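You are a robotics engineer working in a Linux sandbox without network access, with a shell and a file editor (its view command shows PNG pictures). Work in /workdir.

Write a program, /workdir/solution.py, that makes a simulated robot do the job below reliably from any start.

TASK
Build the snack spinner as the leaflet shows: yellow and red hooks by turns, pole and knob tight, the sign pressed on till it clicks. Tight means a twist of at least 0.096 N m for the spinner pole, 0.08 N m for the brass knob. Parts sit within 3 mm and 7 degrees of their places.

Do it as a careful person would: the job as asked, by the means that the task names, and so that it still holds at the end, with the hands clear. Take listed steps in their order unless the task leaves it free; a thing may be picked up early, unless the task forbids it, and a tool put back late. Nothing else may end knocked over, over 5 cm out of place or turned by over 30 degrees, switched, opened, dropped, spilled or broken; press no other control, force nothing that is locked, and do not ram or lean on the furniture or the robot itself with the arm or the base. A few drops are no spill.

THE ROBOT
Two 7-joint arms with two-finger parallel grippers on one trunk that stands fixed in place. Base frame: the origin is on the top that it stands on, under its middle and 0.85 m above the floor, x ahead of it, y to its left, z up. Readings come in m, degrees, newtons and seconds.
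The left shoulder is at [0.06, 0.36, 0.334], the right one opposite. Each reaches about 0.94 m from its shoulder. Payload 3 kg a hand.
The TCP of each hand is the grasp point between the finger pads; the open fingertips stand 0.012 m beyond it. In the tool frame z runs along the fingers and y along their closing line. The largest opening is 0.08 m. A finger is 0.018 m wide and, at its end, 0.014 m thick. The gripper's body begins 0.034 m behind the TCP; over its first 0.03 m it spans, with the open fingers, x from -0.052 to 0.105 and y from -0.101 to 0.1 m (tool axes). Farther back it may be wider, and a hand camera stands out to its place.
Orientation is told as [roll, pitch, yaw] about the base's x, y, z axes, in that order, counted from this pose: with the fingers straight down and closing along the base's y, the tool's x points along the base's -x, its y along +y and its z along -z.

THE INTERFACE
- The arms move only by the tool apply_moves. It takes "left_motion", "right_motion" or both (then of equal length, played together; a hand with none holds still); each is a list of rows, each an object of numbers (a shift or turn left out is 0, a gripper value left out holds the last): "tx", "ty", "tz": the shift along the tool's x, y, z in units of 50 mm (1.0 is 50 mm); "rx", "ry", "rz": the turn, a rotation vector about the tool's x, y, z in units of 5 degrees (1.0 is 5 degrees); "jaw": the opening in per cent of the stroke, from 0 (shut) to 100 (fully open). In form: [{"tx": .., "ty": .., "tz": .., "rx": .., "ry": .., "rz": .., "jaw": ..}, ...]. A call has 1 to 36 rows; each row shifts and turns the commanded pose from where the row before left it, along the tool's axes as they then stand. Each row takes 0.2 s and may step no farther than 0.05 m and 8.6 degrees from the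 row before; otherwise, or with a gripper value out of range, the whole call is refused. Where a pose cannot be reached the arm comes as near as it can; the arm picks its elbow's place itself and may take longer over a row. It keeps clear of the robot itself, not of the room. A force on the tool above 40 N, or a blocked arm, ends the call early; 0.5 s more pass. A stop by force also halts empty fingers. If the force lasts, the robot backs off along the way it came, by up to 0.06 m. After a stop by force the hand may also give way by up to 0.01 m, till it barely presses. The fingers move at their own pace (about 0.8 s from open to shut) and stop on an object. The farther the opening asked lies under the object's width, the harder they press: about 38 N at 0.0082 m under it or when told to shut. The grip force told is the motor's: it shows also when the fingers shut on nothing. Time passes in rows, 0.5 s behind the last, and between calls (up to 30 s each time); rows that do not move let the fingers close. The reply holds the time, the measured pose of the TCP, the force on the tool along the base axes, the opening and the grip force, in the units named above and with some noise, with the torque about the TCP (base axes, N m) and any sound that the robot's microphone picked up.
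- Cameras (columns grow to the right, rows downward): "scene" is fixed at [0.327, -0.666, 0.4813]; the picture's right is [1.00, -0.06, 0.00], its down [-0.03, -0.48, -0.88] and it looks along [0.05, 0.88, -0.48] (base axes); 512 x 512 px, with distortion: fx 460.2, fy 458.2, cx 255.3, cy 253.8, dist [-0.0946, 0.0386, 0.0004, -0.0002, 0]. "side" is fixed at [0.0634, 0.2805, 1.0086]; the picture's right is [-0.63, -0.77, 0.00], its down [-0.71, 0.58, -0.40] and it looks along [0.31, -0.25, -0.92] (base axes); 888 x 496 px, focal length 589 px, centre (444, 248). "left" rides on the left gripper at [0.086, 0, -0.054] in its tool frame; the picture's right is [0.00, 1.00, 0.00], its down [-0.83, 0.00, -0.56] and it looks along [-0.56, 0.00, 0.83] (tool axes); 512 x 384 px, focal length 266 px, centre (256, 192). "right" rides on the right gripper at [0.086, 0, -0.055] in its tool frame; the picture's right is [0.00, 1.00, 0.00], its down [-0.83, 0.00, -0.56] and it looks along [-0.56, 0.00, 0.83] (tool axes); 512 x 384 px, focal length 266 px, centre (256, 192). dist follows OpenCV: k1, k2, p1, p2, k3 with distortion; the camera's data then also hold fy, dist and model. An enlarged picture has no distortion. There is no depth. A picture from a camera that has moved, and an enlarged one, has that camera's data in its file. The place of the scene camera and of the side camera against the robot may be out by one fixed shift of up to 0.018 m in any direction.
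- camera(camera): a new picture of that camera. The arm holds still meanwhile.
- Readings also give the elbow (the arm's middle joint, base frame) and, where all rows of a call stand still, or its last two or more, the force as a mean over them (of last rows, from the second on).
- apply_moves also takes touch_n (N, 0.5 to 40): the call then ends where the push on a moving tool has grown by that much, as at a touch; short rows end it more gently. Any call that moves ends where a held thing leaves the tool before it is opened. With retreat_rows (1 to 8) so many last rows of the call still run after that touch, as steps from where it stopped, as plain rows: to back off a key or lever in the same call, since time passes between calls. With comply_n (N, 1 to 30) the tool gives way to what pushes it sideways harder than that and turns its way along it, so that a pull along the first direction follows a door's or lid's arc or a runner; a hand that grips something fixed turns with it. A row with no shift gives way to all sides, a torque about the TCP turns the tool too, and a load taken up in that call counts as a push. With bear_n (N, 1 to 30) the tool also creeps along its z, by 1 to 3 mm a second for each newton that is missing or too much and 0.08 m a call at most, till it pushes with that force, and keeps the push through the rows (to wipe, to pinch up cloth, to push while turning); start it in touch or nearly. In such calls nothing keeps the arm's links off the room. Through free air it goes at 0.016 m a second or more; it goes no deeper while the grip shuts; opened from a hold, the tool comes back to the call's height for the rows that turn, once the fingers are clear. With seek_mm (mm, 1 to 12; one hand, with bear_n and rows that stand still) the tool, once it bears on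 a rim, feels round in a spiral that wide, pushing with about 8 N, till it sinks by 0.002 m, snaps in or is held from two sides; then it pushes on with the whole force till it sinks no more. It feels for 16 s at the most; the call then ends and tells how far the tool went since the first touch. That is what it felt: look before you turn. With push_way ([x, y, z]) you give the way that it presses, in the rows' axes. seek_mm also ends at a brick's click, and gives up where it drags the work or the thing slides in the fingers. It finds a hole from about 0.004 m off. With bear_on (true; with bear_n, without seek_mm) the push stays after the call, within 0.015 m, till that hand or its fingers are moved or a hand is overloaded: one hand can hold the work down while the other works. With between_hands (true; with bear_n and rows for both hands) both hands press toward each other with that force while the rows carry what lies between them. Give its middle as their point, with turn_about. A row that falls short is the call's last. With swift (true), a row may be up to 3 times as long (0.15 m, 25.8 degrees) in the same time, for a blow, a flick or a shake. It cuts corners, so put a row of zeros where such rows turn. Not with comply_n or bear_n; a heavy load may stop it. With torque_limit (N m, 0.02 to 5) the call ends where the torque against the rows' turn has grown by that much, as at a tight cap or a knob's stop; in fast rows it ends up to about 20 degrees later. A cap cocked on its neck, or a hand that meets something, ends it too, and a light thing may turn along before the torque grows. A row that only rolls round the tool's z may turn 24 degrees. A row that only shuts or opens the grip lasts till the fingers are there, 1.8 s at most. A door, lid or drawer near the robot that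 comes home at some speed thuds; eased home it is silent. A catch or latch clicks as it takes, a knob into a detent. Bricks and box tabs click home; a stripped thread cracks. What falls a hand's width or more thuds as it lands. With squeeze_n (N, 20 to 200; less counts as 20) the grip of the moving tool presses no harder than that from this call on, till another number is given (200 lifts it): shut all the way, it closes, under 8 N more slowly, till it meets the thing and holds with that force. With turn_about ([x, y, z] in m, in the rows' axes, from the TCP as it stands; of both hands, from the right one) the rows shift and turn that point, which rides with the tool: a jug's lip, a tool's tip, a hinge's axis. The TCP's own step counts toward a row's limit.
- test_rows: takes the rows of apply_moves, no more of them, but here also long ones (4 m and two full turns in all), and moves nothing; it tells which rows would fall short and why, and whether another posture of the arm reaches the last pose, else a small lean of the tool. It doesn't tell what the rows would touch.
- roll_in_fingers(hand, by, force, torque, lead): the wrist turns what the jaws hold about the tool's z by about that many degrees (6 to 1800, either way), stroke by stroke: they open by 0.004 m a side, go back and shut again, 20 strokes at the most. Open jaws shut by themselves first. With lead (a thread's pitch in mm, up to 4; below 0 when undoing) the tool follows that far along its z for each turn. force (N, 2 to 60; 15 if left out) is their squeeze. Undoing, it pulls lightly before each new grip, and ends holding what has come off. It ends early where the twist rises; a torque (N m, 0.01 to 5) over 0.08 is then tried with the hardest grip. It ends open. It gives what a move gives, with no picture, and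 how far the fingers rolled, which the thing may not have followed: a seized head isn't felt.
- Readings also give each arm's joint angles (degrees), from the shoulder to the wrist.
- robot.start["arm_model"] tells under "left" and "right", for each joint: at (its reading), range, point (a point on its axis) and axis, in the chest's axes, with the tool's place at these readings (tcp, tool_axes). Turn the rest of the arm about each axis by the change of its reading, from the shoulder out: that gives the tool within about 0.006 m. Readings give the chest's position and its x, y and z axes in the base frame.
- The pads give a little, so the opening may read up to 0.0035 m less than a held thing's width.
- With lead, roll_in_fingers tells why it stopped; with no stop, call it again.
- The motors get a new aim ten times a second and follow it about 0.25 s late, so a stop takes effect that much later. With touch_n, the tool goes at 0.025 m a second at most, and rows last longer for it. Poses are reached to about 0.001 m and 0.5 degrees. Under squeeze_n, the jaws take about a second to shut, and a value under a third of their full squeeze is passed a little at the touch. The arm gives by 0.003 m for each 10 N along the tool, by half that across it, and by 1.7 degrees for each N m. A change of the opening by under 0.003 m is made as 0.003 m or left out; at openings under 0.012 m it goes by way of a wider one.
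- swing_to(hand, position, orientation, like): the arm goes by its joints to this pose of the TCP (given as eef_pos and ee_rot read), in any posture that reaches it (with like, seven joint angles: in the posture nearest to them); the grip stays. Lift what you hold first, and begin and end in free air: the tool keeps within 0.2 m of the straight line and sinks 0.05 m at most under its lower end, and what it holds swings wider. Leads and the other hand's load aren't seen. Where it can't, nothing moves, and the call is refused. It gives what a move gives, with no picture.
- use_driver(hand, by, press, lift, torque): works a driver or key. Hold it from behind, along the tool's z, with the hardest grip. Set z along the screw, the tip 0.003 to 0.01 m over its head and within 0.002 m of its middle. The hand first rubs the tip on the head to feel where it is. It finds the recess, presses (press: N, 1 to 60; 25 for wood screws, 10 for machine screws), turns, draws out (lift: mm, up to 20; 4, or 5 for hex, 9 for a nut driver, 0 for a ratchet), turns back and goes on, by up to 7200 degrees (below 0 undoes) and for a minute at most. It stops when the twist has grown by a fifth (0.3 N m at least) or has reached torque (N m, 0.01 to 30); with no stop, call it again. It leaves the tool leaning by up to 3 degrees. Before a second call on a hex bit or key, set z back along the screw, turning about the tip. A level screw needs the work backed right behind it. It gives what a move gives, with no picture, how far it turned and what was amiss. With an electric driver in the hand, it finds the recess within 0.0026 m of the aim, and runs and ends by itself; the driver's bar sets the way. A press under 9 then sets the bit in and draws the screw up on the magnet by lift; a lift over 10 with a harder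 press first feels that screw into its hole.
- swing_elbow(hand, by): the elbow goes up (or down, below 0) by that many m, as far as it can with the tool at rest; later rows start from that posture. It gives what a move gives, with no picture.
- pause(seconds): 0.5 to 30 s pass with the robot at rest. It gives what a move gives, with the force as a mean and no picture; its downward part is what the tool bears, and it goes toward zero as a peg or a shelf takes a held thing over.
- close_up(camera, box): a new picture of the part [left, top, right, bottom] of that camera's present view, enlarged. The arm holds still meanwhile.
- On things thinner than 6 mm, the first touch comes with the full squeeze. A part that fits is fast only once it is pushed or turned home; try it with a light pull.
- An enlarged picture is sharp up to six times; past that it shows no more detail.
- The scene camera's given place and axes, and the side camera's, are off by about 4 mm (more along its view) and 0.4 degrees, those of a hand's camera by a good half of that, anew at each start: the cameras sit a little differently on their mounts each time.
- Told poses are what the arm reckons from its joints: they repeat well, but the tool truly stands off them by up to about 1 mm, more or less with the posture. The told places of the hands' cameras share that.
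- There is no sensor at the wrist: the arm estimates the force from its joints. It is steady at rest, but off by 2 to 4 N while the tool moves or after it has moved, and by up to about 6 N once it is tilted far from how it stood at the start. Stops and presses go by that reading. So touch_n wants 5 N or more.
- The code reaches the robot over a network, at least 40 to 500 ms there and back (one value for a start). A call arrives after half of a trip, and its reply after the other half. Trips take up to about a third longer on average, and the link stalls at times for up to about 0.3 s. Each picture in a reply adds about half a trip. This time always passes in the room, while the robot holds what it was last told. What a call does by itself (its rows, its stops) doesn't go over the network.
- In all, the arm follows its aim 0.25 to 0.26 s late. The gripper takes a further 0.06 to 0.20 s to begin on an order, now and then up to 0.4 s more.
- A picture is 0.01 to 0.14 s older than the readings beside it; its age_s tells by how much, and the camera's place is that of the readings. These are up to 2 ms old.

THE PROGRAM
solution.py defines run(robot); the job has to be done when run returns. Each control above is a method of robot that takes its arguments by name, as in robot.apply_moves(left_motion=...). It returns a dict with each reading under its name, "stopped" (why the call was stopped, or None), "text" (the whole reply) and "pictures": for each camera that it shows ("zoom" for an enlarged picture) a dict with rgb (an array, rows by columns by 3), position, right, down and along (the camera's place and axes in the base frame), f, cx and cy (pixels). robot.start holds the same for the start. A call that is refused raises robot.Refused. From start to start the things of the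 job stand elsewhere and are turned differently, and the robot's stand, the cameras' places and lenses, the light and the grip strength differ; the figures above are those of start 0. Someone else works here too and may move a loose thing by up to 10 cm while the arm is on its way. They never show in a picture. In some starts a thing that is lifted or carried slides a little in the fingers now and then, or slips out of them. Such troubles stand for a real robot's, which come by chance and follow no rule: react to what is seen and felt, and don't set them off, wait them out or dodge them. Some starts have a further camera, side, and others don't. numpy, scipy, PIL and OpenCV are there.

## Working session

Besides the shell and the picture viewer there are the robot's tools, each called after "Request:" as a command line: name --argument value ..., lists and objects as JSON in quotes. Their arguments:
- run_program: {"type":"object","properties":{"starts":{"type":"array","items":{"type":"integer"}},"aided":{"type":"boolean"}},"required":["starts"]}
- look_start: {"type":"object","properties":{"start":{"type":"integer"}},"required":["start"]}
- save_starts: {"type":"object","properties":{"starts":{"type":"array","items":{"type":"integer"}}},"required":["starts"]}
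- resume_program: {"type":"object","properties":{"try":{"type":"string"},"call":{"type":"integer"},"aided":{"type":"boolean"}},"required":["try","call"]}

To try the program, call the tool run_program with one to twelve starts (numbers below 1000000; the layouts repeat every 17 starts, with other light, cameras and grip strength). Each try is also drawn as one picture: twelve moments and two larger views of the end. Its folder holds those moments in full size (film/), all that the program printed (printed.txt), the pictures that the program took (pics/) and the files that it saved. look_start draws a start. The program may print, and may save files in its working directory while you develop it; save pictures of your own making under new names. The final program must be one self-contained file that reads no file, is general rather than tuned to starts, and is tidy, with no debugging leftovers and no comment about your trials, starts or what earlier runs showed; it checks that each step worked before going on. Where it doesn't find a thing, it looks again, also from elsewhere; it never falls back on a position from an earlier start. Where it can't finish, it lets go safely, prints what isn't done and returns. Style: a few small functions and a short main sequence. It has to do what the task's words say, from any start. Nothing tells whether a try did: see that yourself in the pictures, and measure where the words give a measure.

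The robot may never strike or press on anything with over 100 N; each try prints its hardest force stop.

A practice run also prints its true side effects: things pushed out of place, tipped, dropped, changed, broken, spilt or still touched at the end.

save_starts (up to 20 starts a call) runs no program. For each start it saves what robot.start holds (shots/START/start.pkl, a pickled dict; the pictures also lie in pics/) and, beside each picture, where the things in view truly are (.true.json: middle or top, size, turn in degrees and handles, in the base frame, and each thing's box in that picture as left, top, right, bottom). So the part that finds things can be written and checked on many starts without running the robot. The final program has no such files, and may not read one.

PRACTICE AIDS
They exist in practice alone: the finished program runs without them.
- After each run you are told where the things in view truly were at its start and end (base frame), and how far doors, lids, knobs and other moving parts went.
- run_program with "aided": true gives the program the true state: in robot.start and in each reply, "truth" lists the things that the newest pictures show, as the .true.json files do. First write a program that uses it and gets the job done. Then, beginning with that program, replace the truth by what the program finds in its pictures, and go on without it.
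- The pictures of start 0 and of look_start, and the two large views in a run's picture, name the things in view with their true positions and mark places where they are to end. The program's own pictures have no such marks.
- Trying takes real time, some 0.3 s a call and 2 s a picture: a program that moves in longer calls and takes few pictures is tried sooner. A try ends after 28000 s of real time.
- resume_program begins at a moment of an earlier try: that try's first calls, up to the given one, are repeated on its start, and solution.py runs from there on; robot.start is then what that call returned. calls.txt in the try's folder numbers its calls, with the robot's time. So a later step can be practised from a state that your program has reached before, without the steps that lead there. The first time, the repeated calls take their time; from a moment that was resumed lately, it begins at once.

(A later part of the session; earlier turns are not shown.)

```bash
cd /workdir; cat > tools_sum.py <<'E'
import json,pickle,glob
for s in range(17):
    st=pickle.load(open(f'shots/{s}/start.pkl','rb'))
    t=json.load(open(f'shots/{s}/pics/000_scene.true.json'))
    print('==',s,list(st['pictures']), st['left_eef_pos'],st['right_eef_pos'],st['left_ee_rot'],st['right_ee_rot'], 'scene',st['pictures']['scene']['position'], 'side', st['pictures'].get('side',{}).get('position'))
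    hk=''
    for th in t['things']:
        if 'hook' in th['name'] and 'board' not in th['name']:
            hk+=th['name'][0]; last=th; continue
        if 'curtain' in th['name']: continue
        print('   ',th['name'],th['centre'],th.get('size'),th.get('yaw'),th.get('tilt'))
    print('   ',hk,last['centre'],last['size'],last['yaw'])
E
python3 tools_sum.py; python3 -c "
import pickle
st=pickle.load(open('/workdir/shots/0/start.pkl','rb'))
for k,v in st.items():
    if k!='pictures': print(k,v)
for k,v in st['pictures'].items(): print(k,{a:(b if a!='rgb' else b.shape) for a,b in v.items()})
"
```

```text
== 0 ['scene', 'right', 'left', 'side'] [0.3949, 0.543, 0.2875] [0.6376, -0.0152, 0.3208] [0.0, 0.0, 0.1] [0.0, 0.0, 0.0] scene [ 0.327  -0.666   0.4813] side [0.0634 0.2805 1.0086]
    spinner foot [0.313, 0.119, 0.018] [0.17, 0.17, 0.036] -63.0 0
    bearing ring [0.206, -0.225, 0.004] [0.026, 0.025, 0.008] 179.0 0
    spinner hub [0.375, -0.047, 0.019] [0.058, 0.058, 0.022] -82.0 17
    spinner pole [0.392, -0.176, 0.106] [0.028, 0.028, 0.192] -88.0 0
    brass knob [0.23, 0.065, 0.013] [0.026, 0.026, 0.041] 87.0 91
    snack sign [0.45, -0.128, 0.042] [0.088, 0.015, 0.064] -88.0 0
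    spinner leaflet [0.613, 0.038, 0.133] [0.42, 0.193, 0.265] -94.0 0
    bean packet [0.18, 0.59, 0.06] [0.1, 0.029, 0.135] -90.0 0
    hook board [0.345, 0.35, 0.011] [0.17, 0.25, 0.021] -90.0 0
    yyrryr [0.445, 0.354, 0.023] [0.109, 0.008, 0.034] -90.0
== 1 ['scene', 'right', 'left', 'side'] [0.3996, 0.5035, 0.3126] [0.5296, 0.0365, 0.3395] [0.2, 0.0, 0.1] [0.0, 0.0, 0.0] scene [-0.2656 -0.4442  0.3787] side [0.1197 0.1126 1.0143]
    spinner foot [0.318, 0.19, 0.018] [0.17, 0.17, 0.036] -133.0 0
    bearing ring [0.436, -0.129, 0.004] [0.026, 0.025, 0.008] 89.0 0
    spinner hub [0.354, -0.007, 0.021] [0.058, 0.058, 0.022] -93.0 0
    spinner pole [0.381, -0.078, 0.106] [0.028, 0.028, 0.192] -93.0 0
    brass knob [0.292, -0.096, 0.023] [0.026, 0.026, 0.041] -43.0 91
    snack sign [0.443, -0.036, 0.042] [0.088, 0.015, 0.064] -93.0 0
    spinner leaflet [0.638, 0.128, 0.133] [0.42, 0.193, 0.265] -90.0 0
    hook board [0.342, 0.449, 0.011] [0.17, 0.25, 0.021] -89.0 0
    crown cap [0.392, -0.251, 0.273] [0.031, 0.029, 0.006] -76.0 0
    beer bottle [0.49, -0.243, 0.137] [0.073, 0.073, 0.275] -52.0 0
    yyrryr [0.442, 0.454, 0.023] [0.109, 0.008, 0.034] -89.0
== 2 ['scene', 'right', 'left', 'side'] [0.4463, 0.5019, 0.3495] [0.5551, 0.0714, 0.3348] [0.0, 0.0, -0.1] [0.0, 0.0, 0.0] scene [ 0.2712 -0.6925  0.4477] side [0.099  0.2109 1.0336]
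    spinner foot [0.275, 0.154, 0.018] [0.17, 0.17, 0.036] 177.0 0
    bearing ring [0.293, -0.091, 0.009] [0.026, 0.025, 0.008] 74.0 25
    spinner hub [0.393, -0.091, 0.019] [0.058, 0.058, 0.022] 65.0 17
    spinner pole [0.401, -0.218, 0.106] [0.028, 0.028, 0.192] -87.0 0
    brass knob [0.307, -0.162, 0.023] [0.026, 0.026, 0.041] 85.0 91
    snack sign [0.459, -0.17, 0.042] [0.088, 0.015, 0.064] -87.0 0
    spinner leaflet [0.613, 0.164, 0.133] [0.42, 0.193, 0.265] -88.0 0
    hook board [0.345, 0.35, 0.011] [0.17, 0.25, 0.021] -90.0 0
    bean packet [0.18, 0.59, 0.06] [0.1, 0.029, 0.135] -90.0 0
    yyrryr [0.445, 0.354, 0.023] [0.109, 0.008, 0.034] -90.0
== 3 ['scene', 'right', 'left', 'side'] [0.4122, 0.4935, 0.3566] [0.6333, 0.0339, 0.2997] [0.0, 0.1, 0.0] [0.0, 0.0, -0.1] scene [ 0.1482 -0.6483  0.3379] side [ 0.6126 -0.4624  0.6615]
    spinner foot [0.274, 0.104, 0.018] [0.17, 0.17, 0.036] -131.0 0
    bearing ring [0.259, -0.153, 0.014] [0.026, 0.025, 0.008] 135.0 0
    spinner hub [0.356, -0.095, 0.021] [0.058, 0.058, 0.022] -87.0 0
    spinner pole [0.389, -0.163, 0.106] [0.028, 0.028, 0.192] -87.0 0
    brass knob [0.325, -0.174, 0.023] [0.026, 0.026, 0.041] 39.0 91
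    snack sign [0.447, -0.116, 0.042] [0.088, 0.015, 0.064] -87.0 0
    spinner leaflet [0.62, 0.066, 0.133] [0.42, 0.193, 0.265] -88.0 0
    hook board [0.345, 0.35, 0.011] [0.17, 0.25, 0.021] -90.0 0
    bean packet [0.18, 0.59, 0.06] [0.1, 0.029, 0.135] -90.0 0
    yyrryr [0.445, 0.354, 0.023] [0.109, 0.008, 0.034] -90.0
== 4 ['scene', 'right', 'left', 'side'] [0.3529, 0.4343, 0.3439] [0.5124, -0.0294, 0.3046] [0.0, 0.0, 0.0] [0.0, 0.0, 0.0] scene [ 0.2894 -0.6699  0.42  ] side [0.1249 0.0336 0.9952]
    spinner foot [0.362, 0.116, 0.018] [0.17, 0.17, 0.036] -107.0 0
    bearing ring [0.221, -0.169, 0.014] [0.026, 0.025, 0.008] -156.0 0
    spinner hub [0.203, -0.088, 0.017] [0.058, 0.058, 0.022] 90.0 13
    spinner pole [0.375, -0.185, 0.106] [0.028, 0.028, 0.192] -90.0 0
    brass knob [0.289, -0.169, 0.023] [0.026, 0.026, 0.041] 116.0 91
    snack sign [0.435, -0.14, 0.042] [0.088, 0.015, 0.064] -90.0 0
    spinner leaflet [0.626, 0.098, 0.133] [0.42, 0.193, 0.265] -90.0 0
    crown cap [0.49, -0.343, 0.273] [0.031, 0.029, 0.006] -52.0 0
    hook board [0.355, 0.354, 0.011] [0.17, 0.25, 0.021] -78.0 0
    yyrryr [0.452, 0.379, 0.023] [0.109, 0.008, 0.034] -78.0
== 5 ['scene', 'right', 'left', 'side'] [0.4503, 0.4989, 0.3306] [0.5548, 0.073, 0.3] [0.1, -0.1, 0.0] [0.0, 0.0, 0.0] scene [ 0.3242 -0.673   0.5011] side [0.1077 0.248  1.0304]
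    spinner foot [0.273, 0.144, 0.018] [0.17, 0.17, 0.036] 2.0 0
    bearing ring [0.222, -0.131, 0.014] [0.026, 0.025, 0.008] -147.0 0
    spinner hub [0.326, -0.095, 0.019] [0.058, 0.058, 0.022] 64.0 18
    spinner pole [0.372, -0.218, 0.106] [0.028, 0.028, 0.192] -85.0 0
    brass knob [0.092, -0.206, 0.013] [0.026, 0.026, 0.041] -12.0 91
    snack sign [0.428, -0.168, 0.042] [0.088, 0.015, 0.064] -85.0 0
    spinner leaflet [0.628, 0.091, 0.133] [0.42, 0.193, 0.265] -90.0 0
    hook board [0.35, 0.352, 0.011] [0.17, 0.25, 0.021] -90.0 0
    bean packet [0.18, 0.59, 0.06] [0.1, 0.029, 0.135] -90.0 0
    yyrryr [0.45, 0.356, 0.023] [0.109, 0.008, 0.034] -90.0
== 6 ['scene', 'right', 'left', 'side'] [0.372, 0.5187, 0.2957] [0.6146, -0.0105, 0.2751] [0.0, 0.1, -0.1] [0.0, 0.0, -0.1] scene [ 0.2046 -0.6583  0.447 ] side [-0.0873 -0.2421  0.8308]
    spinner foot [0.325, 0.109, 0.018] [0.17, 0.17, 0.036] -14.0 0
    bearing ring [0.233, -0.132, 0.014] [0.026, 0.025, 0.008] -75.0 0
    spinner hub [0.321, -0.07, 0.02] [0.058, 0.058, 0.022] 97.0 19
    spinner pole [0.382, -0.195, 0.106] [0.028, 0.028, 0.192] -89.0 0
    brass knob [0.248, -0.218, 0.023] [0.026, 0.026, 0.041] -101.0 91
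    snack sign [0.441, -0.148, 0.042] [0.088, 0.015, 0.064] -89.0 0
    spinner leaflet [0.634, 0.108, 0.133] [0.42, 0.193, 0.265] -92.0 0
    bean packet [0.18, 0.59, 0.06] [0.1, 0.029, 0.135] -90.0 0
    hook board [0.348, 0.354, 0.011] [0.17, 0.25, 0.021] -98.0 0
    yyrryr [0.448, 0.345, 0.023] [0.109, 0.008, 0.034] -98.0
== 7 ['scene', 'right', 'left', 'side'] [0.4446, 0.4978, 0.3571] [0.5539, 0.0847, 0.3325] [0.0, 0.0, 0.0] [0.0, 0.0, -0.1] scene [-0.1055  0.8926  0.4196] side [ 0.1513 -0.5322  0.5988]
    spinner foot [0.258, 0.218, 0.018] [0.17, 0.17, 0.036] -128.0 0
    bearing ring [0.42, 0.041, 0.004] [0.026, 0.025, 0.008] -160.0 0
    spinner hub [0.325, -0.119, 0.021] [0.058, 0.058, 0.022] -16.0 0
    spinner pole [0.387, -0.125, 0.106] [0.028, 0.028, 0.192] -92.0 0
    brass knob [0.259, -0.014, 0.023] [0.026, 0.026, 0.041] 169.0 91
    snack sign [0.449, -0.082, 0.042] [0.088, 0.015, 0.064] -92.0 0
    spinner leaflet [0.634, 0.208, 0.133] [0.42, 0.193, 0.265] -88.0 0
    crown cap [0.49, -0.243, 0.273] [0.031, 0.029, 0.006] -52.0 0
    hook board [0.363, 0.455, 0.011] [0.17, 0.25, 0.021] -82.0 0
    crown cap [0.392, -0.251, 0.273] [0.031, 0.029, 0.006] -76.0 0
    yyrryr [0.461, 0.473, 0.023] [0.109, 0.008, 0.034] -82.0
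== 8 ['scene', 'right', 'left', 'side'] [0.3791, 0.5545, 0.3128] [0.5321, 0.0505, 0.2695] [0.0, 0.0, -0.1] [0.0, 0.0, 0.0] scene [ 0.1379 -0.5616  0.522 ] side [-0.0649  0.6978  0.7801]
    spinner foot [0.362, 0.165, 0.018] [0.17, 0.17, 0.036] -113.0 0
    bearing ring [0.231, -0.117, 0.011] [0.026, 0.025, 0.008] 74.0 33
    spinner hub [0.36, -0.027, 0.021] [0.058, 0.058, 0.022] -138.0 0
    spinner pole [0.391, -0.139, 0.106] [0.028, 0.028, 0.192] -93.0 0
    brass knob [0.277, -0.077, 0.023] [0.026, 0.026, 0.041] 0.0 91
    snack sign [0.454, -0.098, 0.042] [0.088, 0.015, 0.064] -93.0 0
    spinner leaflet [0.613, 0.112, 0.133] [0.42, 0.193, 0.265] -92.0 0
    bean packet [0.18, 0.64, 0.06] [0.1, 0.029, 0.135] -90.0 0
    hook board [0.357, 0.401, 0.011] [0.17, 0.25, 0.021] -85.0 0
    yyrryr [0.456, 0.413, 0.023] [0.109, 0.008, 0.034] -85.0
== 9 ['scene', 'right', 'left', 'side'] [0.4613, 0.485, 0.2499] [0.6362, 0.0204, 0.2559] [0.0, 0.1, -0.1] [0.0, 0.0, -0.1] scene [ 0.218  -0.6494  0.5278] side [-0.0373  0.7014  0.7188]
    spinner foot [0.244, 0.098, 0.018] [0.17, 0.17, 0.036] -106.0 0
    bearing ring [0.483, -0.134, 0.011] [0.026, 0.025, 0.008] -180.0 39
    spinner hub [0.35, -0.07, 0.02] [0.058, 0.058, 0.022] 103.0 19
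    spinner pole [0.35, -0.204, 0.106] [0.028, 0.028, 0.192] -111.0 0
    brass knob [0.27, -0.162, 0.023] [0.026, 0.026, 0.041] 95.0 91
    snack sign [0.422, -0.183, 0.042] [0.088, 0.015, 0.064] -111.0 0
    spinner leaflet [0.624, 0.095, 0.133] [0.42, 0.193, 0.265] -93.0 0
    hook board [0.339, 0.348, 0.011] [0.17, 0.25, 0.021] -94.0 0
    bean packet [0.18, 0.59, 0.06] [0.1, 0.029, 0.135] -90.0 0
    yyrryr [0.439, 0.345, 0.023] [0.109, 0.008, 0.034] -94.0
== 10 ['scene', 'right', 'left', 'side'] [0.3696, 0.4857, 0.3013] [0.5534, 0.0852, 0.3383] [-0.1, 0.0, 0.0] [0.0, 0.0, 0.0] scene [ 0.1013 -0.6833  0.3241] side [ 0.503  -0.7551  0.9539]
    spinner foot [0.33, 0.143, 0.018] [0.17, 0.17, 0.036] 85.0 0
    bearing ring [0.427, -0.081, 0.012] [0.026, 0.025, 0.008] 127.0 43
    spinner hub [0.33, -0.129, 0.021] [0.058, 0.058, 0.022] -93.0 0
    spinner pole [0.356, -0.201, 0.106] [0.028, 0.028, 0.192] -93.0 0
    brass knob [0.286, -0.227, 0.023] [0.026, 0.026, 0.041] -115.0 91
    snack sign [0.418, -0.159, 0.042] [0.088, 0.015, 0.064] -93.0 0
    spinner leaflet [0.599, 0.099, 0.133] [0.42, 0.193, 0.265] -90.0 0
    hook board [0.356, 0.351, 0.011] [0.17, 0.25, 0.021] -92.0 0
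    bean packet [0.18, 0.59, 0.06] [0.1, 0.029, 0.135] -90.0 0
    yyrryr [0.456, 0.351, 0.023] [0.109, 0.008, 0.034] -92.0
== 11 ['scene', 'right', 'left', 'side'] [0.4514, 0.4973, 0.3481] [0.5471, 0.0779, 0.3043] [0.0, 0.0, 0.0] [0.0, 0.0, 0.0] scene [ 0.2638 -0.662   0.3995] side [-0.0703  0.6458  0.7862]
    spinner foot [0.282, 0.115, 0.018] [0.17, 0.17, 0.036] -160.0 0
    bearing ring [0.293, -0.111, 0.014] [0.026, 0.025, 0.008] -5.0 0
    spinner hub [0.351, -0.096, 0.021] [0.058, 0.058, 0.022] -95.0 0
    spinner pole [0.375, -0.169, 0.106] [0.028, 0.028, 0.192] -95.0 0
    brass knob [0.281, -0.056, 0.023] [0.026, 0.026, 0.041] -76.0 91
    snack sign [0.439, -0.13, 0.042] [0.088, 0.015, 0.064] -95.0 0
    spinner leaflet [0.607, 0.059, 0.133] [0.42, 0.193, 0.265] -89.0 0
    hook board [0.354, 0.346, 0.011] [0.17, 0.25, 0.021] -94.0 0
    bean packet [0.18, 0.59, 0.06] [0.1, 0.029, 0.135] -90.0 0
    yyrryr [0.454, 0.343, 0.023] [0.109, 0.008, 0.034] -94.0
== 12 ['scene', 'right', 'left', 'side'] [0.425, 0.3638, 0.3494] [0.5794, 0.0178, 0.2762] [0.0, 0.0, 0.0] [0.0, 0.0, 0.0] scene [ 0.3137 -0.7091  0.4486] side [-0.1067  0.6443  0.6687]
    spinner foot [0.37, 0.095, 0.018] [0.17, 0.17, 0.036] -23.0 0
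    bearing ring [0.248, -0.051, 0.004] [0.026, 0.025, 0.008] 32.0 0
    spinner hub [0.348, -0.109, 0.021] [0.058, 0.058, 0.022] 22.0 0
    spinner pole [0.366, -0.222, 0.106] [0.028, 0.028, 0.192] -98.0 0
    brass knob [0.289, -0.207, 0.023] [0.026, 0.026, 0.041] 50.0 91
    snack sign [0.431, -0.185, 0.042] [0.088, 0.015, 0.064] -98.0 0
    spinner leaflet [0.63, 0.059, 0.133] [0.42, 0.193, 0.265] -88.0 0
    hook board [0.364, 0.348, 0.011] [0.17, 0.25, 0.021] -95.0 0
    crown cap [0.49, -0.343, 0.273] [0.031, 0.029, 0.006] -52.0 0
    pole board [0.342, -0.173, 0.011] [0.15, 0.25, 0.021] -98.0 0
    yyrryr [0.464, 0.344, 0.023] [0.109, 0.008, 0.034] -95.0
== 13 ['scene', 'right', 'left', 'side'] [0.4348, 0.4673, 0.3434] [0.5487, 0.0116, 0.3167] [0.0, 0.0, 0.0] [0.0, 0.0, 0.0] scene [ 0.0885 -0.6722  0.5302] side [ 0.2744 -1.2042  1.1414]
    spinner foot [0.354, 0.152, 0.018] [0.17, 0.17, 0.036] 176.0 0
    bearing ring [0.484, -0.209, 0.004] [0.026, 0.025, 0.008] 55.0 0
    spinner hub [0.377, -0.067, 0.021] [0.058, 0.058, 0.022] 171.0 0
    spinner pole [0.375, -0.185, 0.106] [0.028, 0.028, 0.192] -90.0 0
    snack sign [0.435, -0.14, 0.042] [0.088, 0.015, 0.064] -90.0 0
    spinner leaflet [0.626, 0.029, 0.133] [0.42, 0.193, 0.265] -91.0 0
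    crown cap [0.49, -0.343, 0.273] [0.031, 0.029, 0.006] -52.0 0
    hook board [0.345, 0.35, 0.011] [0.17, 0.25, 0.021] -90.0 0
    crown cap [0.392, -0.351, 0.273] [0.031, 0.029, 0.006] -76.0 0
    yyrryr [0.445, 0.354, 0.023] [0.109, 0.008, 0.034] -90.0
== 14 ['scene', 'right', 'left', 'side'] [0.4136, 0.5287, 0.2879] [0.5555, 0.0721, 0.3317] [0.0, 0.1, -0.1] [0.0, 0.0, -0.1] scene [ 0.0897 -0.9662  0.6184] side [-0.0026  0.1175  0.9967]
    spinner foot [0.301, 0.099, 0.018] [0.17, 0.17, 0.036] 58.0 0
    bearing ring [0.217, -0.138, 0.014] [0.026, 0.025, 0.008] -66.0 0
    spinner hub [0.365, -0.168, 0.021] [0.058, 0.058, 0.022] 15.0 0
    spinner pole [0.365, -0.229, 0.106] [0.028, 0.028, 0.192] -86.0 0
    brass knob [0.213, -0.2, 0.023] [0.026, 0.026, 0.041] -131.0 91
    snack sign [0.422, -0.18, 0.042] [0.088, 0.015, 0.064] -86.0 0
    spinner leaflet [0.593, 0.127, 0.133] [0.42, 0.193, 0.265] -92.0 0
    bean packet [0.18, 0.59, 0.06] [0.1, 0.029, 0.135] -90.0 0
    hook board [0.345, 0.35, 0.011] [0.17, 0.25, 0.021] -90.0 0
    yyrryr [0.445, 0.354, 0.023] [0.109, 0.008, 0.034] -90.0
== 15 ['scene', 'right', 'left', 'side'] [0.4642, 0.4857, 0.2956] [0.5511, 0.1001, 0.3387] [0.0, 0.1, 0.0] [0.0, 0.0, 0.0] scene [ 0.2963 -0.683   0.3842] side [-0.0364  0.6472  0.7834]
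    spinner foot [0.301, 0.13, 0.018] [0.17, 0.17, 0.036] -178.0 0
    bearing ring [0.464, -0.165, 0.01] [0.026, 0.025, 0.008] -122.0 34
    spinner hub [0.357, -0.055, 0.017] [0.058, 0.058, 0.022] -41.0 13
    spinner pole [0.361, -0.192, 0.106] [0.028, 0.028, 0.192] -93.0 0
    brass knob [0.163, -0.01, 0.013] [0.026, 0.026, 0.041] -44.0 91
    snack sign [0.424, -0.15, 0.042] [0.088, 0.015, 0.064] -93.0 0
    spinner leaflet [0.627, 0.13, 0.133] [0.42, 0.193, 0.265] -86.0 0
    hook board [0.358, 0.355, 0.011] [0.17, 0.25, 0.021] -92.0 0
    bean packet [0.18, 0.59, 0.06] [0.1, 0.029, 0.135] -90.0 0
    yyrryr [0.458, 0.356, 0.023] [0.109, 0.008, 0.034] -92.0
== 16 ['scene', 'right', 'left', 'side'] [0.4174, 0.4113, 0.3572] [0.6204, 0.0731, 0.2918] [0.0, 0.0, 0.0] [0.0, 0.0, 0.0] scene [-0.2883  0.6198  0.4573] side [0.0458 0.1264 0.9914]
    spinner foot [0.254, 0.105, 0.018] [0.17, 0.17, 0.036] 8.0 0
    bearing ring [0.223, -0.149, 0.014] [0.026, 0.025, 0.008] 147.0 0
    spinner hub [0.307, -0.098, 0.021] [0.058, 0.058, 0.022] 14.0 0
    spinner pole [0.362, -0.205, 0.106] [0.028, 0.028, 0.192] -89.0 0
    brass knob [0.287, -0.203, 0.023] [0.026, 0.026, 0.041] -110.0 91
    snack sign [0.421, -0.16, 0.042] [0.088, 0.015, 0.064] -89.0 0
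    spinner leaflet [0.613, 0.071, 0.133] [0.42, 0.193, 0.265] -83.0 0
    hook board [0.345, 0.346, 0.011] [0.17, 0.25, 0.021] -93.0 0
    bean packet [0.18, 0.59, 0.06] [0.1, 0.029, 0.135] -90.0 0
    yyrryr [0.445, 0.344, 0.023] [0.109, 0.008, 0.034] -93.0
stopped None
text time_s: 0.0
left_eef_pos: [0.3949, 0.543, 0.2875]
left_ee_rot: [0.0, 0.0, 0.1]
left_ft_force: [0.0, 0.0, 0.0]
left_torque: [0.0, 0.0, 0.0]
left_width: 0.08
left_grip_force: 0.1
left_joint angles: [-30.9, -26.1, 2.2, 152.2, 1.3, 53.9, -29.6]
left_elbow: [0.006, 0.3239, 0.654]
right_eef_pos: [0.6376, -0.0152, 0.3208]
right_ee_rot: [0.0, 0.0, 0.0]
right_ft_force: [0.0, 0.0, 0.0]
right_torque: [0.0, 0.0, 0.0]
right_width: 0.08
right_grip_force: 0.1
right_joint angles: [26.7, 22.7, 5.0, 89.2, -2.1, 68.3, 32.0]
right_elbow: [0.234, -0.265, 0.594]
chest position: [-0.0, 0.0001, 0.334]
chest axes: [[1.0, 0.0, 0.0], [0.0, 1.0, 0.0], [0.0, 0.0, 1.0]]
time_s 0.0
left_eef_pos [0.3949, 0.543, 0.2875]
left_ee_rot [0.0, 0.0, 0.1]
left_ft_force [0.0, 0.0, 0.0]
left_torque [0.0, 0.0, 0.0]
left_width 0.08
left_grip_force 0.1
left_joint angles [-30.9, -26.1, 2.2, 152.2, 1.3, 53.9, -29.6]
left_elbow [0.006, 0.3239, 0.654]
right_eef_pos [0.6376, -0.0152, 0.3208]
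right_ee_rot [0.0, 0.0, 0.0]
right_ft_force [0.0, 0.0, 0.0]
right_torque [0.0, 0.0, 0.0]
right_width 0.08
right_grip_force 0.1
right_joint angles [26.7, 22.7, 5.0, 89.2, -2.1, 68.3, 32.0]
right_elbow [0.234, -0.265, 0.594]
chest position [-0.0, 0.0001, 0.334]
chest axes [[1.0, 0.0, 0.0], [0.0, 1.0, 0.0], [0.0, 0.0, 1.0]]
arm_model {'left': {'at': [-30.9, -26.11, 2.23, 152.19, 1.26, 53.94, -29.57], 'range': [[-164.0, 164.0], [-99.0, 99.0], [-164.0, 164.0], [6.0, 174.0], [-164.0, 164.0], [-33.0, 179.0], [-209.0, 119.0]], 'point': [[0.06, 0.36, 0.0], [0.06, 0.36, 0.0], [-0.0593, 0.2886, 0.2838], [0.0058, 0.3238, 0.3201], [0.3187, 0.4997, 0.1605], [0.3187, 0.4997, 0.1605], [0.3952, 0.5431, 0.0535]], 'axis': [[0.0, 0.0, -1.0], [-0.5135, 0.8581, 0.0], [0.3776, 0.226, -0.8979], [-0.4831, 0.8754, 0.0171], [-0.7026, -0.3993, 0.589], [-0.4945, 0.8692, -0.0006], [0.0001, 0.0007, 1.0]], 'slides': [False, False, False, False, False, False, False], 'tcp': [0.3952, 0.543, -0.0465], 'tool_axes': [[-1.0, -0.0011, 0.0001], [-0.0011, 1.0, -0.0007], [-0.0001, -0.0007, -1.0]]}, 'right': {'at': [26.68, 22.71, 4.99, 89.15, -2.09, 68.29, 32.03], 'range': [[-164.0, 164.0], [-99.0, 99.0], [-164.0, 164.0], [6.0, 174.0], [-164.0, 164.0], [-33.0, 179.0], [-209.0, 119.0]], 'point': [[0.06, -0.36, 0.0], [0.06, -0.36, 0.0], [0.169, -0.3052, 0.2915], [0.2335, -0.2648, 0.2598], [0.5633, -0.0618, 0.194], [0.5633, -0.0618, 0.194], [0.6378, -0.0152, 0.0869]], 'axis': [[0.0, 0.0, 1.0], [-0.449, 0.8935, 0.0], [0.3449, 0.1733, 0.9225], [-0.519, 0.8541, 0.0336], [0.7871, 0.4929, -0.3708], [-0.5308, 0.8475, -0.0003], [-0.0007, -0.0008, -1.0]], 'slides': [False, False, False, False, False, False, False], 'tcp': [0.6377, -0.0153, -0.0131], 'tool_axes': [[-1.0, -0.0006, 0.0007], [-0.0006, 1.0, -0.0008], [-0.0007, -0.0008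, -1.0]]}}
scene {'position': array([ 0.327 , -0.666 ,  0.4813]), 'right': array([ 0.9983, -0.0583,  0.    ]), 'down': array([-0.0278, -0.4758, -0.8791]), 'along': array([ 0.0512,  0.8776, -0.4766]), 'f': 460.2, 'cx': 255.3, 'cy': 253.8, 'fy': 458.2, 'dist': array([-0.0946,  0.0386,  0.0004, -0.0002,  0.    ]), 'model': 'radial', 'age_s': 0.052, 'rgb': (512, 512, 3)}
right {'position': array([ 0.5526, -0.0163,  0.3752]), 'right': array([6.e-04, 1.e+00, 0.e+00]), 'down': array([ 8.278e-01, -5.000e-04,  5.609e-01]), 'along': array([ 5.609e-01, -3.000e-04, -8.278e-01]), 'f': 266.0, 'cx': 256.0, 'cy': 192.0, 'age_s': 0.044, 'rgb': (384, 512, 3)}
left {'position': array([0.3089, 0.5418, 0.3413]), 'right': array([-1.e-04,  1.e+00, -0.e+00]), 'down': array([8.274e-01, 1.000e-04, 5.617e-01]), 'along': array([ 0.5617, -0.    , -0.8274]), 'f': 266.0, 'cx': 256.0, 'cy': 192.0, 'age_s': 0.029, 'rgb': (384, 512, 3)}
side {'position': array([0.0634, 0.2805, 1.0086]), 'right': array([-0.6335, -0.7737,  0.    ]), 'down': array([-0.7085,  0.5801, -0.4018]), 'along': array([ 0.3108, -0.2545, -0.9157]), 'f': 589.1, 'cx': 444.0, 'cy': 248.0, 'age_s': 0.038, 'rgb': (496, 888, 3)}
```

```bash
cd /workdir; cat > base.py <<'E'
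import numpy as np, cv2, pickle, json
from scipy.spatial.transform import Rotation as Rot
R0 = np.diag([-1.0, 1.0, -1.0])
def orient(roll=0, pitch=0, yaw=0):
    return Rot.from_euler('xyz', [roll, pitch, yaw], degrees=True).as_matrix() @ R0
class Arm:
    def __init__(s, robot, name, state):
        s.robot, s.name, s.state = robot, name, state
        s.p, s.R = s.meas()
    def meas(s):
        r = s.state['r']
        return np.array(r[s.name + '_eef_pos']), orient(*r[s.name + '_ee_rot'])
    def rows(s, way, step=0.045, turn=8.0):
        p, R = s.p, s.R; out = []
        for p1, R1 in way:
            p1 = np.array(p1, float)
            rv = Rot.from_matrix(R.T @ R1).as_rotvec()
            n = max(1, int(np.ceil(max(np.linalg.norm(p1 - p) / step, np.degrees(np.linalg.norm(rv)) / turn))))
            d = (p1 - p) / n
            for i in range(n):
                t = R.T @ d / 0.05; r = np.degrees(rv) / n / 5
                out.append(dict(tx=t[0], ty=t[1], tz=t[2], rx=r[0], ry=r[1], rz=r[2]))
                R = R @ Rot.from_rotvec(rv / n).as_matrix()
            p = p1
        return out, p, R
    def go(s, p, R=None, jaw=None, step=0.045, **kw):
        rows, p1, R1 = s.rows([(p, s.R if R is None else R)], step)
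        if jaw is not None:
            for r in rows: r['jaw'] = jaw
        for i in range(0, len(rows), 36):
            r = s.robot.apply_moves(**{s.name + '_motion': [{k: float(v) for k, v in x.items()} for x in rows[i:i + 36]]}, **kw)
            s.state['r'] = r
        s.p, s.R = p1, R1
        m = s.meas()
        print(s.name, 'go', np.round(p1, 4), 'err', np.round((m[0] - p1) * 1000, 1), 'rot', r[s.name + '_ee_rot'], 'F', r[s.name + '_ft_force'], 'w', r[s.name + '_width'], r['stopped'], list(r.get('pictures', {})))
        if r['stopped']: s.p, s.R = m
        return r
E
cat > e1.py <<'E'
def run(robot):
    st={'r':robot.start}
    R=Arm(robot,'right',st); L=Arm(robot,'left',st)
    r=R.go([0.46,0.04,0.36],orient(0,0,0))
    print(r['text'])
    R.go([0.42,0.04,0.30],orient(0,-25,0))
    r=robot.camera(camera='right'); print(r['text'])
    for box in ([0,0,256,192],[256,0,512,192],[128,96,384,288],[100,40,260,160],[250,40,410,160],[100,140,260,260],[250,140,410,260]):
        r=robot.close_up(camera='right',box=box)
    print(r['text']); print({k:v for k,v in r['pictures']['zoom'].items() if k!='rgb'}, r['pictures']['zoom']['rgb'].shape)
    robot.close_up(camera='side',box=[200,10,490,280])
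    robot.close_up(camera='side',box=[440,120,640,300])
    robot.close_up(camera='side',box=[220,290,400,490])
E
cat base.py e1.py > solution.py
```

```text
(no output)
```

Request:
run_program --starts '[0]'

```text
start 0: the program ran to its end; ended at 4 s after 13 calls; force stops 0; side effects: none; picture: runs/002_start0/film.png
truly, at the start (base frame, m): spinner foot middle [0.313, 0.119, 0.018], turned -63.0 degrees; bearing ring middle [0.206, -0.225, 0.004], turned 179.0 degrees; spinner hub middle [0.375, -0.047, 0.019], turned -82.0 degrees; yellow hook middle [0.245, 0.354, 0.023], turned -90.0 degrees; yellow hook middle [0.285, 0.354, 0.023], turned -90.0 degrees; red hook middle [0.325, 0.354, 0.023], turned -90.0 degrees; red hook middle [0.365, 0.354, 0.023], turned -90.0 degrees; yellow hook middle [0.405, 0.354, 0.023], turned -90.0 degrees; red hook middle [0.445, 0.354, 0.023], turned -90.0 degrees; spinner pole middle [0.392, -0.176, 0.106], turned -88.0 degrees; brass knob middle [0.23, 0.065, 0.013], turned 87.0 degrees; snack sign middle [0.45, -0.128, 0.042], turned -88.0 degrees; spinner leaflet middle [0.613, 0.038, 0.133], turned -94.0 degrees; right curtain middle [0.175, 0.723, 0.359], slid to 0.6446 (shut 0.0, open 0.806); bean packet middle [0.18, 0.59, 0.06], turned -90.0 degrees; hook board middle [0.345, 0.35, 0.011], turned -90.0 degrees
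truly, at the end (base frame, m): spinner foot middle [0.313, 0.119, 0.018], turned -63.0 degrees; bearing ring middle [0.206, -0.225, 0.004], turned 179.0 degrees; spinner hub middle [0.375, -0.047, 0.019], turned -82.0 degrees; yellow hook middle [0.245, 0.354, 0.023], turned -90.0 degrees; yellow hook middle [0.285, 0.354, 0.023], turned -90.0 degrees; red hook middle [0.325, 0.354, 0.023], turned -90.0 degrees; red hook middle [0.365, 0.354, 0.023], turned -90.0 degrees; yellow hook middle [0.405, 0.354, 0.023], turned -90.0 degrees; red hook middle [0.445, 0.354, 0.023], turned -90.0 degrees; spinner pole middle [0.392, -0.176, 0.106], turned -88.0 degrees; brass knob middle [0.23, 0.065, 0.013], turned 87.0 degrees; snack sign middle [0.45, -0.128, 0.042], turned -88.0 degrees; spinner leaflet middle [0.613, 0.038, 0.133], turned -94.0 degrees; right curtain middle [0.175, 0.723, 0.359], slid to 0.6446 (shut 0.0, open 0.806); bean packet middle [0.18, 0.59, 0.06], turned -90.0 degrees; hook board middle [0.345, 0.35, 0.011], turned -90.0 degrees
truly, parts that move: right curtain slides from 0 (shut) to 806 (open) mm: 644.6 at the start, 644.6 to 644.6 on the way, 644.6 at the end
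right go [0.46 0.04 0.36] err [-0.7 -0.7  0.1] rot [-0.1, -0.1, 0.0] F [-0.4, 0.1, 0.3] w 0.08 None []
time_s: 1.6
left_eef_pos: [0.3949, 0.543, 0.2874]
left_ee_rot: [-0.1, 0.0, 0.1]
left_ft_force: [0.2, -0.2, -0.1]
left_torque: [0.06, 0.04, 0.02]
left_width: 0.08
left_grip_force: 0.1
left_joint angles: [-30.9, -26.1, 2.2, 152.2, 1.3, 54.0, -29.6]
left_elbow: [0.006, 0.3239, 0.654]
right_eef_pos: [0.4593, 0.0393, 0.3601]
right_ee_rot: [-0.1, -0.1, 0.0]
right_ft_force: [-0.4, 0.1, 0.3]
right_torque: [0.04, 0.05, 0.18]
right_width: 0.08
right_grip_force: 0.1
right_joint angles: [33.9, 1.8, 11.2, 112.2, -0.5, 66.0, 45.4]
right_elbow: [0.126, -0.2962, 0.6471]
right joints allow a turn about the tool's z of: [70.0, -250.0]
chest position: [-0.0, 0.0001, 0.334]
chest axes: [[1.0, 0.0, 0.0], [0.0, 1.0, 0.0], [0.0, 0.0, 1.0]]
right go [0.42 0.04 0.3 ] err [ 0.   0.1 -0.4] rot [-0.1, -25.0, 0.2] F [1.4, -1.7, -1.1] w 0.08 None []
taken
3.20 times; it has an f, cx and cy of its own
{'position': array([0.3203, 0.0386, 0.3133]), 'right': array([-0.0021,  1.    , -0.0012]), 'down': array([0.5159, 0.002 , 0.8567]), 'along': array([ 0.8567,  0.0011, -0.5159]), 'f': 851.3, 'cx': 19.2, 'cy': 166.4, 'age_s': 0.038} (384, 512, 3)
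```

```bash
cd /workdir; ls -R runs/002_start0; cat runs/002_start0/calls.txt; cat > mont.py <<'E'
import sys,cv2,numpy as np
def mont(files,out,cols=3,w=None):
    ims=[cv2.imread(f) if isinstance(f,str) else f for f in files]
    if w: ims=[cv2.resize(i,(w,int(i.shape[0]*w/i.shape[1])),interpolation=cv2.INTER_AREA if w<i.shape[1] else cv2.INTER_CUBIC) for i in ims]
    H=max(i.shape[0] for i in ims);W=max(i.shape[1] for i in ims)
    rows=(len(ims)+cols-1)//cols
    o=np.zeros((rows*H,cols*W,3),np.uint8)
    for k,i in enumerate(ims):
        o[k//cols*H:k//cols*H+i.shape[0],k%cols*W:k%cols*W+i.shape[1]]=i
        if isinstance(files[k],str): cv2.putText(o,files[k].split('/')[-1][:-4],(k%cols*W+3,k//cols*H+12),0,0.4,(0,255,255),1)
    cv2.imwrite(out,o)
if __name__=='__main__':
    w=int(sys.argv[3]); mont(sys.argv[4:],sys.argv[1],int(sys.argv[2]),w or None)
E
python3 mont.py /tmp/m.png 3 0 $(ls runs/002_start0/pics/*.png | grep -v 000_ | head -8)
```

```text
runs/002_start0:
calls.txt
film
film.png
pics
printed.txt
solution.py

runs/002_start0/film:
00_0s.png
01_0s.png
02_0s.png
03_0s.png
04_0s.png
05_0s.png
06_4s.png
07_4s.png
08_4s.png
09_4s.png
10_4s.png
11_4s.png

runs/002_start0/pics:
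000_left.json
000_left.png
000_right.json
000_right.png
000_scene.json
000_scene.png
000_side.json
000_side.png
003_right.json
003_right.png
004_zoom.json
004_zoom.png
005_zoom.json
005_zoom.png
006_zoom.json
006_zoom.png
007_zoom.json
007_zoom.png
008_zoom.json
008_zoom.png
009_zoom.json
009_zoom.png
010_zoom.json
010_zoom.png
011_zoom.json
011_zoom.png
012_zoom.json
012_zoom.png
013_zoom.json
013_zoom.png
1 1.6 s apply_moves
2 3.0 s apply_moves
3 3.0 s camera
4 3.1 s close_up
5 3.2 s close_up
6 3.3 s close_up
7 3.4 s close_up
8 3.5 s close_up
9 3.6 s close_up
10 3.7 s close_up
11 3.8 s close_up
12 4.0 s close_up
13 4.1 s close_up
```

View /tmp/m.png

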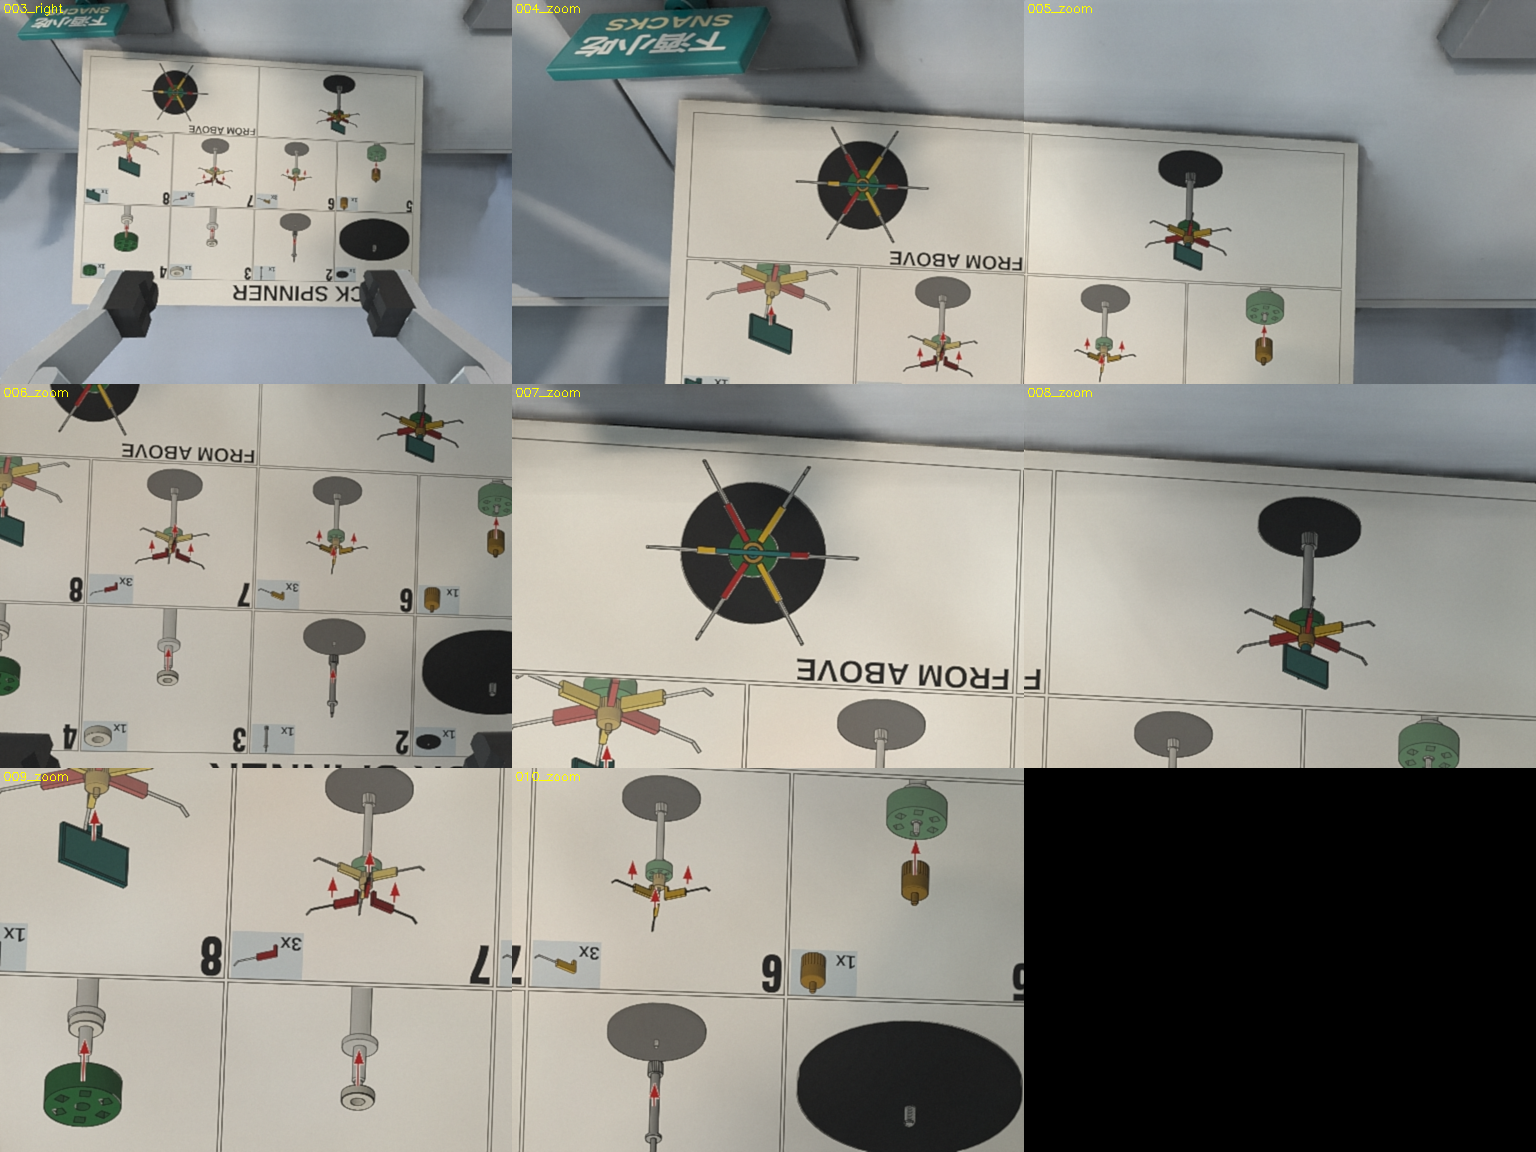

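```bash
cd /workdir; cat >> base.py <<'E'
def project(pic, P):
    d = np.asarray(P, float) - pic['position']
    z = d @ pic['along']
    return np.stack([pic['cx'] + pic['f'] * (d @ pic['right']) / z, pic['cy'] + pic['f'] * (d @ pic['down']) / z], -1)
CAM = np.array([0.086, 0, -0.0545]); ALONG = np.array([-0.5613, 0, 0.8276])
def campic(arm):
    p, R = arm.meas()
    return dict(position=p + R @ CAM, right=R @ [0, 1, 0], down=R @ [-0.8276, 0, -0.5613], along=R @ ALONG, f=266., cx=256., cy=192.)
def zoom(arm, P, k=4):
    u, v = project(campic(arm), P); w, h = 256 / k, 192 / k
    u = np.clip(u, w, 512 - w); v = np.clip(v, h, 384 - h)
    return arm.robot.close_up(camera=arm.name, box=[int(u - w), int(v - h), int(u - w) + int(2 * w), int(v - h) + int(2 * h)])['pictures']['zoom']
def view(arm, P, dist, R):
    """camera at dist from P, looking at it"""
    arm.go(np.array(P) - R @ (CAM + ALONG * dist), R)
E
cat > e1.py <<'E'
def run(robot):
    st={'r':robot.start}
    R=Arm(robot,'right',st); L=Arm(robot,'left',st)
    R.go([0.46,0.04,0.36],orient(0,0,0))
    R.go([0.47,0.04,0.24],orient(0,-15,0))
    pic=robot.camera(camera='right')['pictures']['right']
    # leaflet cells
    up=np.array([0.193,0,0.265]); 
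    for t in (0.25,0.0,-0.3):
        for y in (0.15,0.05,-0.05,-0.15):
            if t<-0.2 and abs(y)>0.1: continue
            yy=y*2 if t<-0.2 else y
            zoom(R,np.array([0.613,0.038+yy,0.133])+up*t+np.array([0.07*yy,0,0]),3.5)
    R.go([0.36,0.04,0.25],orient(0,0,0))
    view(R,[0.313,0.119,0.02],0.2,orient(0,0,0)); robot.camera(camera='right'); zoom(R,[0.313,0.119,0.025],6)
    view(R,[0.375,-0.047,0.019],0.17,orient(0,0,0)); robot.camera(camera='right'); zoom(R,[0.375,-0.047,0.019],3)
    R.go(R.p+[0,0,0.18])
    view(R,[0.392,-0.176,0.15],0.22,orient(0,0,0)); robot.camera(camera='right'); zoom(R,[0.392,-0.176,0.18],3); zoom(R,[0.392,-0.176,0.03],4);zoom(R,[0.45,-0.128,0.042],3)
    R.go([0.27,-0.05,0.28])
    view(R,[0.23,0.065,0.013],0.17,orient(0,0,0)); robot.camera(camera='right'); zoom(R,[0.23,0.065,0.013],5)
    R.go([0.25,-0.2,0.2])
    view(R,[0.206,-0.225,0.004],0.17,orient(0,0,0)); robot.camera(camera='right'); zoom(R,[0.206,-0.225,0.004],6)
    R.go([0.25,-0.1,0.3])
    view(L,[0.3,0.354,0.023],0.17,orient(0,0,0)); robot.camera(camera='left'); zoom(L,[0.285,0.354,0.023],2.5);zoom(L,[0.285,0.39,0.023],6)
E
cat base.py e1.py > solution.py
```

```text
(no output)
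```

Request:
run_program --starts '[0]'

```text
start 0: the program ran to its end; ended at 23 s after 39 calls; force stops 0; side effects: none; picture: runs/003_start0/film.png
truly, at the start (base frame, m): spinner foot middle [0.313, 0.119, 0.018], turned -63.0 degrees; bearing ring middle [0.206, -0.225, 0.004], turned 179.0 degrees; spinner hub middle [0.375, -0.047, 0.019], turned -82.0 degrees; yellow hook middle [0.245, 0.354, 0.023], turned -90.0 degrees; yellow hook middle [0.285, 0.354, 0.023], turned -90.0 degrees; red hook middle [0.325, 0.354, 0.023], turned -90.0 degrees; red hook middle [0.365, 0.354, 0.023], turned -90.0 degrees; yellow hook middle [0.405, 0.354, 0.023], turned -90.0 degrees; red hook middle [0.445, 0.354, 0.023], turned -90.0 degrees; spinner pole middle [0.392, -0.176, 0.106], turned -88.0 degrees; brass knob middle [0.23, 0.065, 0.013], turned 87.0 degrees; snack sign middle [0.45, -0.128, 0.042], turned -88.0 degrees; spinner leaflet middle [0.613, 0.038, 0.133], turned -94.0 degrees; right curtain middle [0.175, 0.723, 0.359], slid to 0.6446 (shut 0.0, open 0.806); bean packet middle [0.18, 0.59, 0.06], turned -90.0 degrees; hook board middle [0.345, 0.35, 0.011], turned -90.0 degrees
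truly, at the end (base frame, m): spinner foot middle [0.313, 0.119, 0.018], turned -63.0 degrees; bearing ring middle [0.206, -0.225, 0.004], turned 179.0 degrees; spinner hub middle [0.375, -0.047, 0.019], turned -82.0 degrees; yellow hook middle [0.245, 0.354, 0.023], turned -90.0 degrees; yellow hook middle [0.285, 0.354, 0.023], turned -90.0 degrees; red hook middle [0.325, 0.354, 0.023], turned -90.0 degrees; red hook middle [0.365, 0.354, 0.023], turned -90.0 degrees; yellow hook middle [0.405, 0.354, 0.023], turned -90.0 degrees; red hook middle [0.445, 0.354, 0.023], turned -90.0 degrees; spinner pole middle [0.392, -0.176, 0.106], turned -88.0 degrees; brass knob middle [0.23, 0.065, 0.013], turned 87.0 degrees; snack sign middle [0.45, -0.128, 0.042], turned -88.0 degrees; hook board middle [0.345, 0.35, 0.011], turned -90.0 degrees; bean packet middle [0.18, 0.59, 0.06], turned -90.0 degrees; crown cap middle [0.392, -0.351, 0.273], turned -76.0 degrees; crown cap middle [0.49, -0.343, 0.273], turned -52.0 degrees
truly, parts that move: right curtain slides from 0 (shut) to 806 (open) mm: 644.6 at the start, 644.6 to 644.6 on the way, 644.6 at the end; ring pull turns from 0 (shut) to 85 (open) degrees: -0 at the start, -0 to -0 on the way, -0 at the end
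right go [0.46 0.04 0.36] err [-0.3 -0.5 -0.3] rot [-0.1, -0.1, 0.0] F [-0.3, 0.2, 0.3] w 0.08 None []
right go [0.47 0.04 0.24] err [-0.3 -0.3  0. ] rot [-0.2, -14.8, 0.3] F [-1.0, -0.6, -0.6] w 0.08 None []
right go [0.36 0.04 0.25] err [-0.6 -0.3 -0.3] rot [0.0, -0.2, 0.0] F [0.0, 0.0, 1.2] w 0.08 None []
right go [0.2867 0.119  0.131 ] err [-0.7 -0.9 -0.4] rot [-0.2, -0.1, 0.0] F [-1.1, -2.1, 0.5] w 0.08 None []
right go [ 0.3656 -0.047   0.1052] err [-0.2 -0.4  0.2] rot [0.1, 0.0, 0.1] F [0.8, -0.4, 0.3] w 0.08 None []
right go [ 0.3656 -0.047   0.2852] err [ 0.4 -0.3 -0.2] rot [0.0, -0.1, 0.0] F [-0.3, 0.1, 0.2] w 0.08 None []
right go [ 0.3545 -0.176   0.2776] err [-0.1 -0.4 -0.4] rot [0.2, -0.1, 0.1] F [0.3, 0.1, -0.2] w 0.08 None []
right go [ 0.27 -0.05  0.28] err [0.4 0.2 0.3] rot [-0.3, -0.2, 0.0] F [0.3, -0.4, 1.3] w 0.08 None []
right go [0.2206 0.065  0.0992] err [-1.1 -0.1  0. ] rot [-0.3, 0.0, 0.0] F [0.4, -0.7, 0.4] w 0.08 None []
right go [ 0.25 -0.2   0.2 ] err [ 0.9 -0.8 -0.4] rot [0.0, -0.3, 0.1] F [0.0, -0.5, 0.8] w 0.08 None []
right go [ 0.1966 -0.225   0.0902] err [ 51.4  23.3 103.1] rot [-0.2, 0.3, 0.0] F [0.6, -0.5, 0.9] w 0.08 None []
right go [ 0.25 -0.1   0.3 ] err [ 52.1  23.8 103.1] rot [-0.3, 0.3, 0.0] F [0.7, -0.5, 0.8] w 0.08 None []
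left go [0.2906 0.354  0.1092] err [29.3 52.7 48.9] rot [0.0, -0.1, 0.1] F [-0.8, 0.7, 1.1] w 0.08 None []
```

```bash
cd /workdir; cd runs/003_start0/pics; ls *.png | tr '\n' ' '; python3 - <<'E'
import sys; sys.path.insert(0,'/workdir')
from mont import *
import glob
f=sorted(glob.glob('*.png')); f=[x for x in f if not x.startswith('000')]
ims=[cv2.rotate(cv2.imread(x),cv2.ROTATE_180) for x in f[1:11]]
mont(ims,'/tmp/m.png',4,400)
mont(f[11:20],'/tmp/m2.png',3)
mont(f[20:],'/tmp/m3.png',3)
E
```

```text
000_left.png 000_right.png 000_scene.png 000_side.png 003_right.png 004_zoom.png 005_zoom.png 006_zoom.png 007_zoom.png 008_zoom.png 009_zoom.png 010_zoom.png 011_zoom.png 012_zoom.png 013_zoom.png 017_right.png 018_zoom.png 020_right.png 021_zoom.png 025_right.png 026_zoom.png 027_zoom.png 028_zoom.png 031_right.png 032_zoom.png 036_right.png 037_zoom.png 041_left.png 042_zoom.png 043_zoom.png 
```

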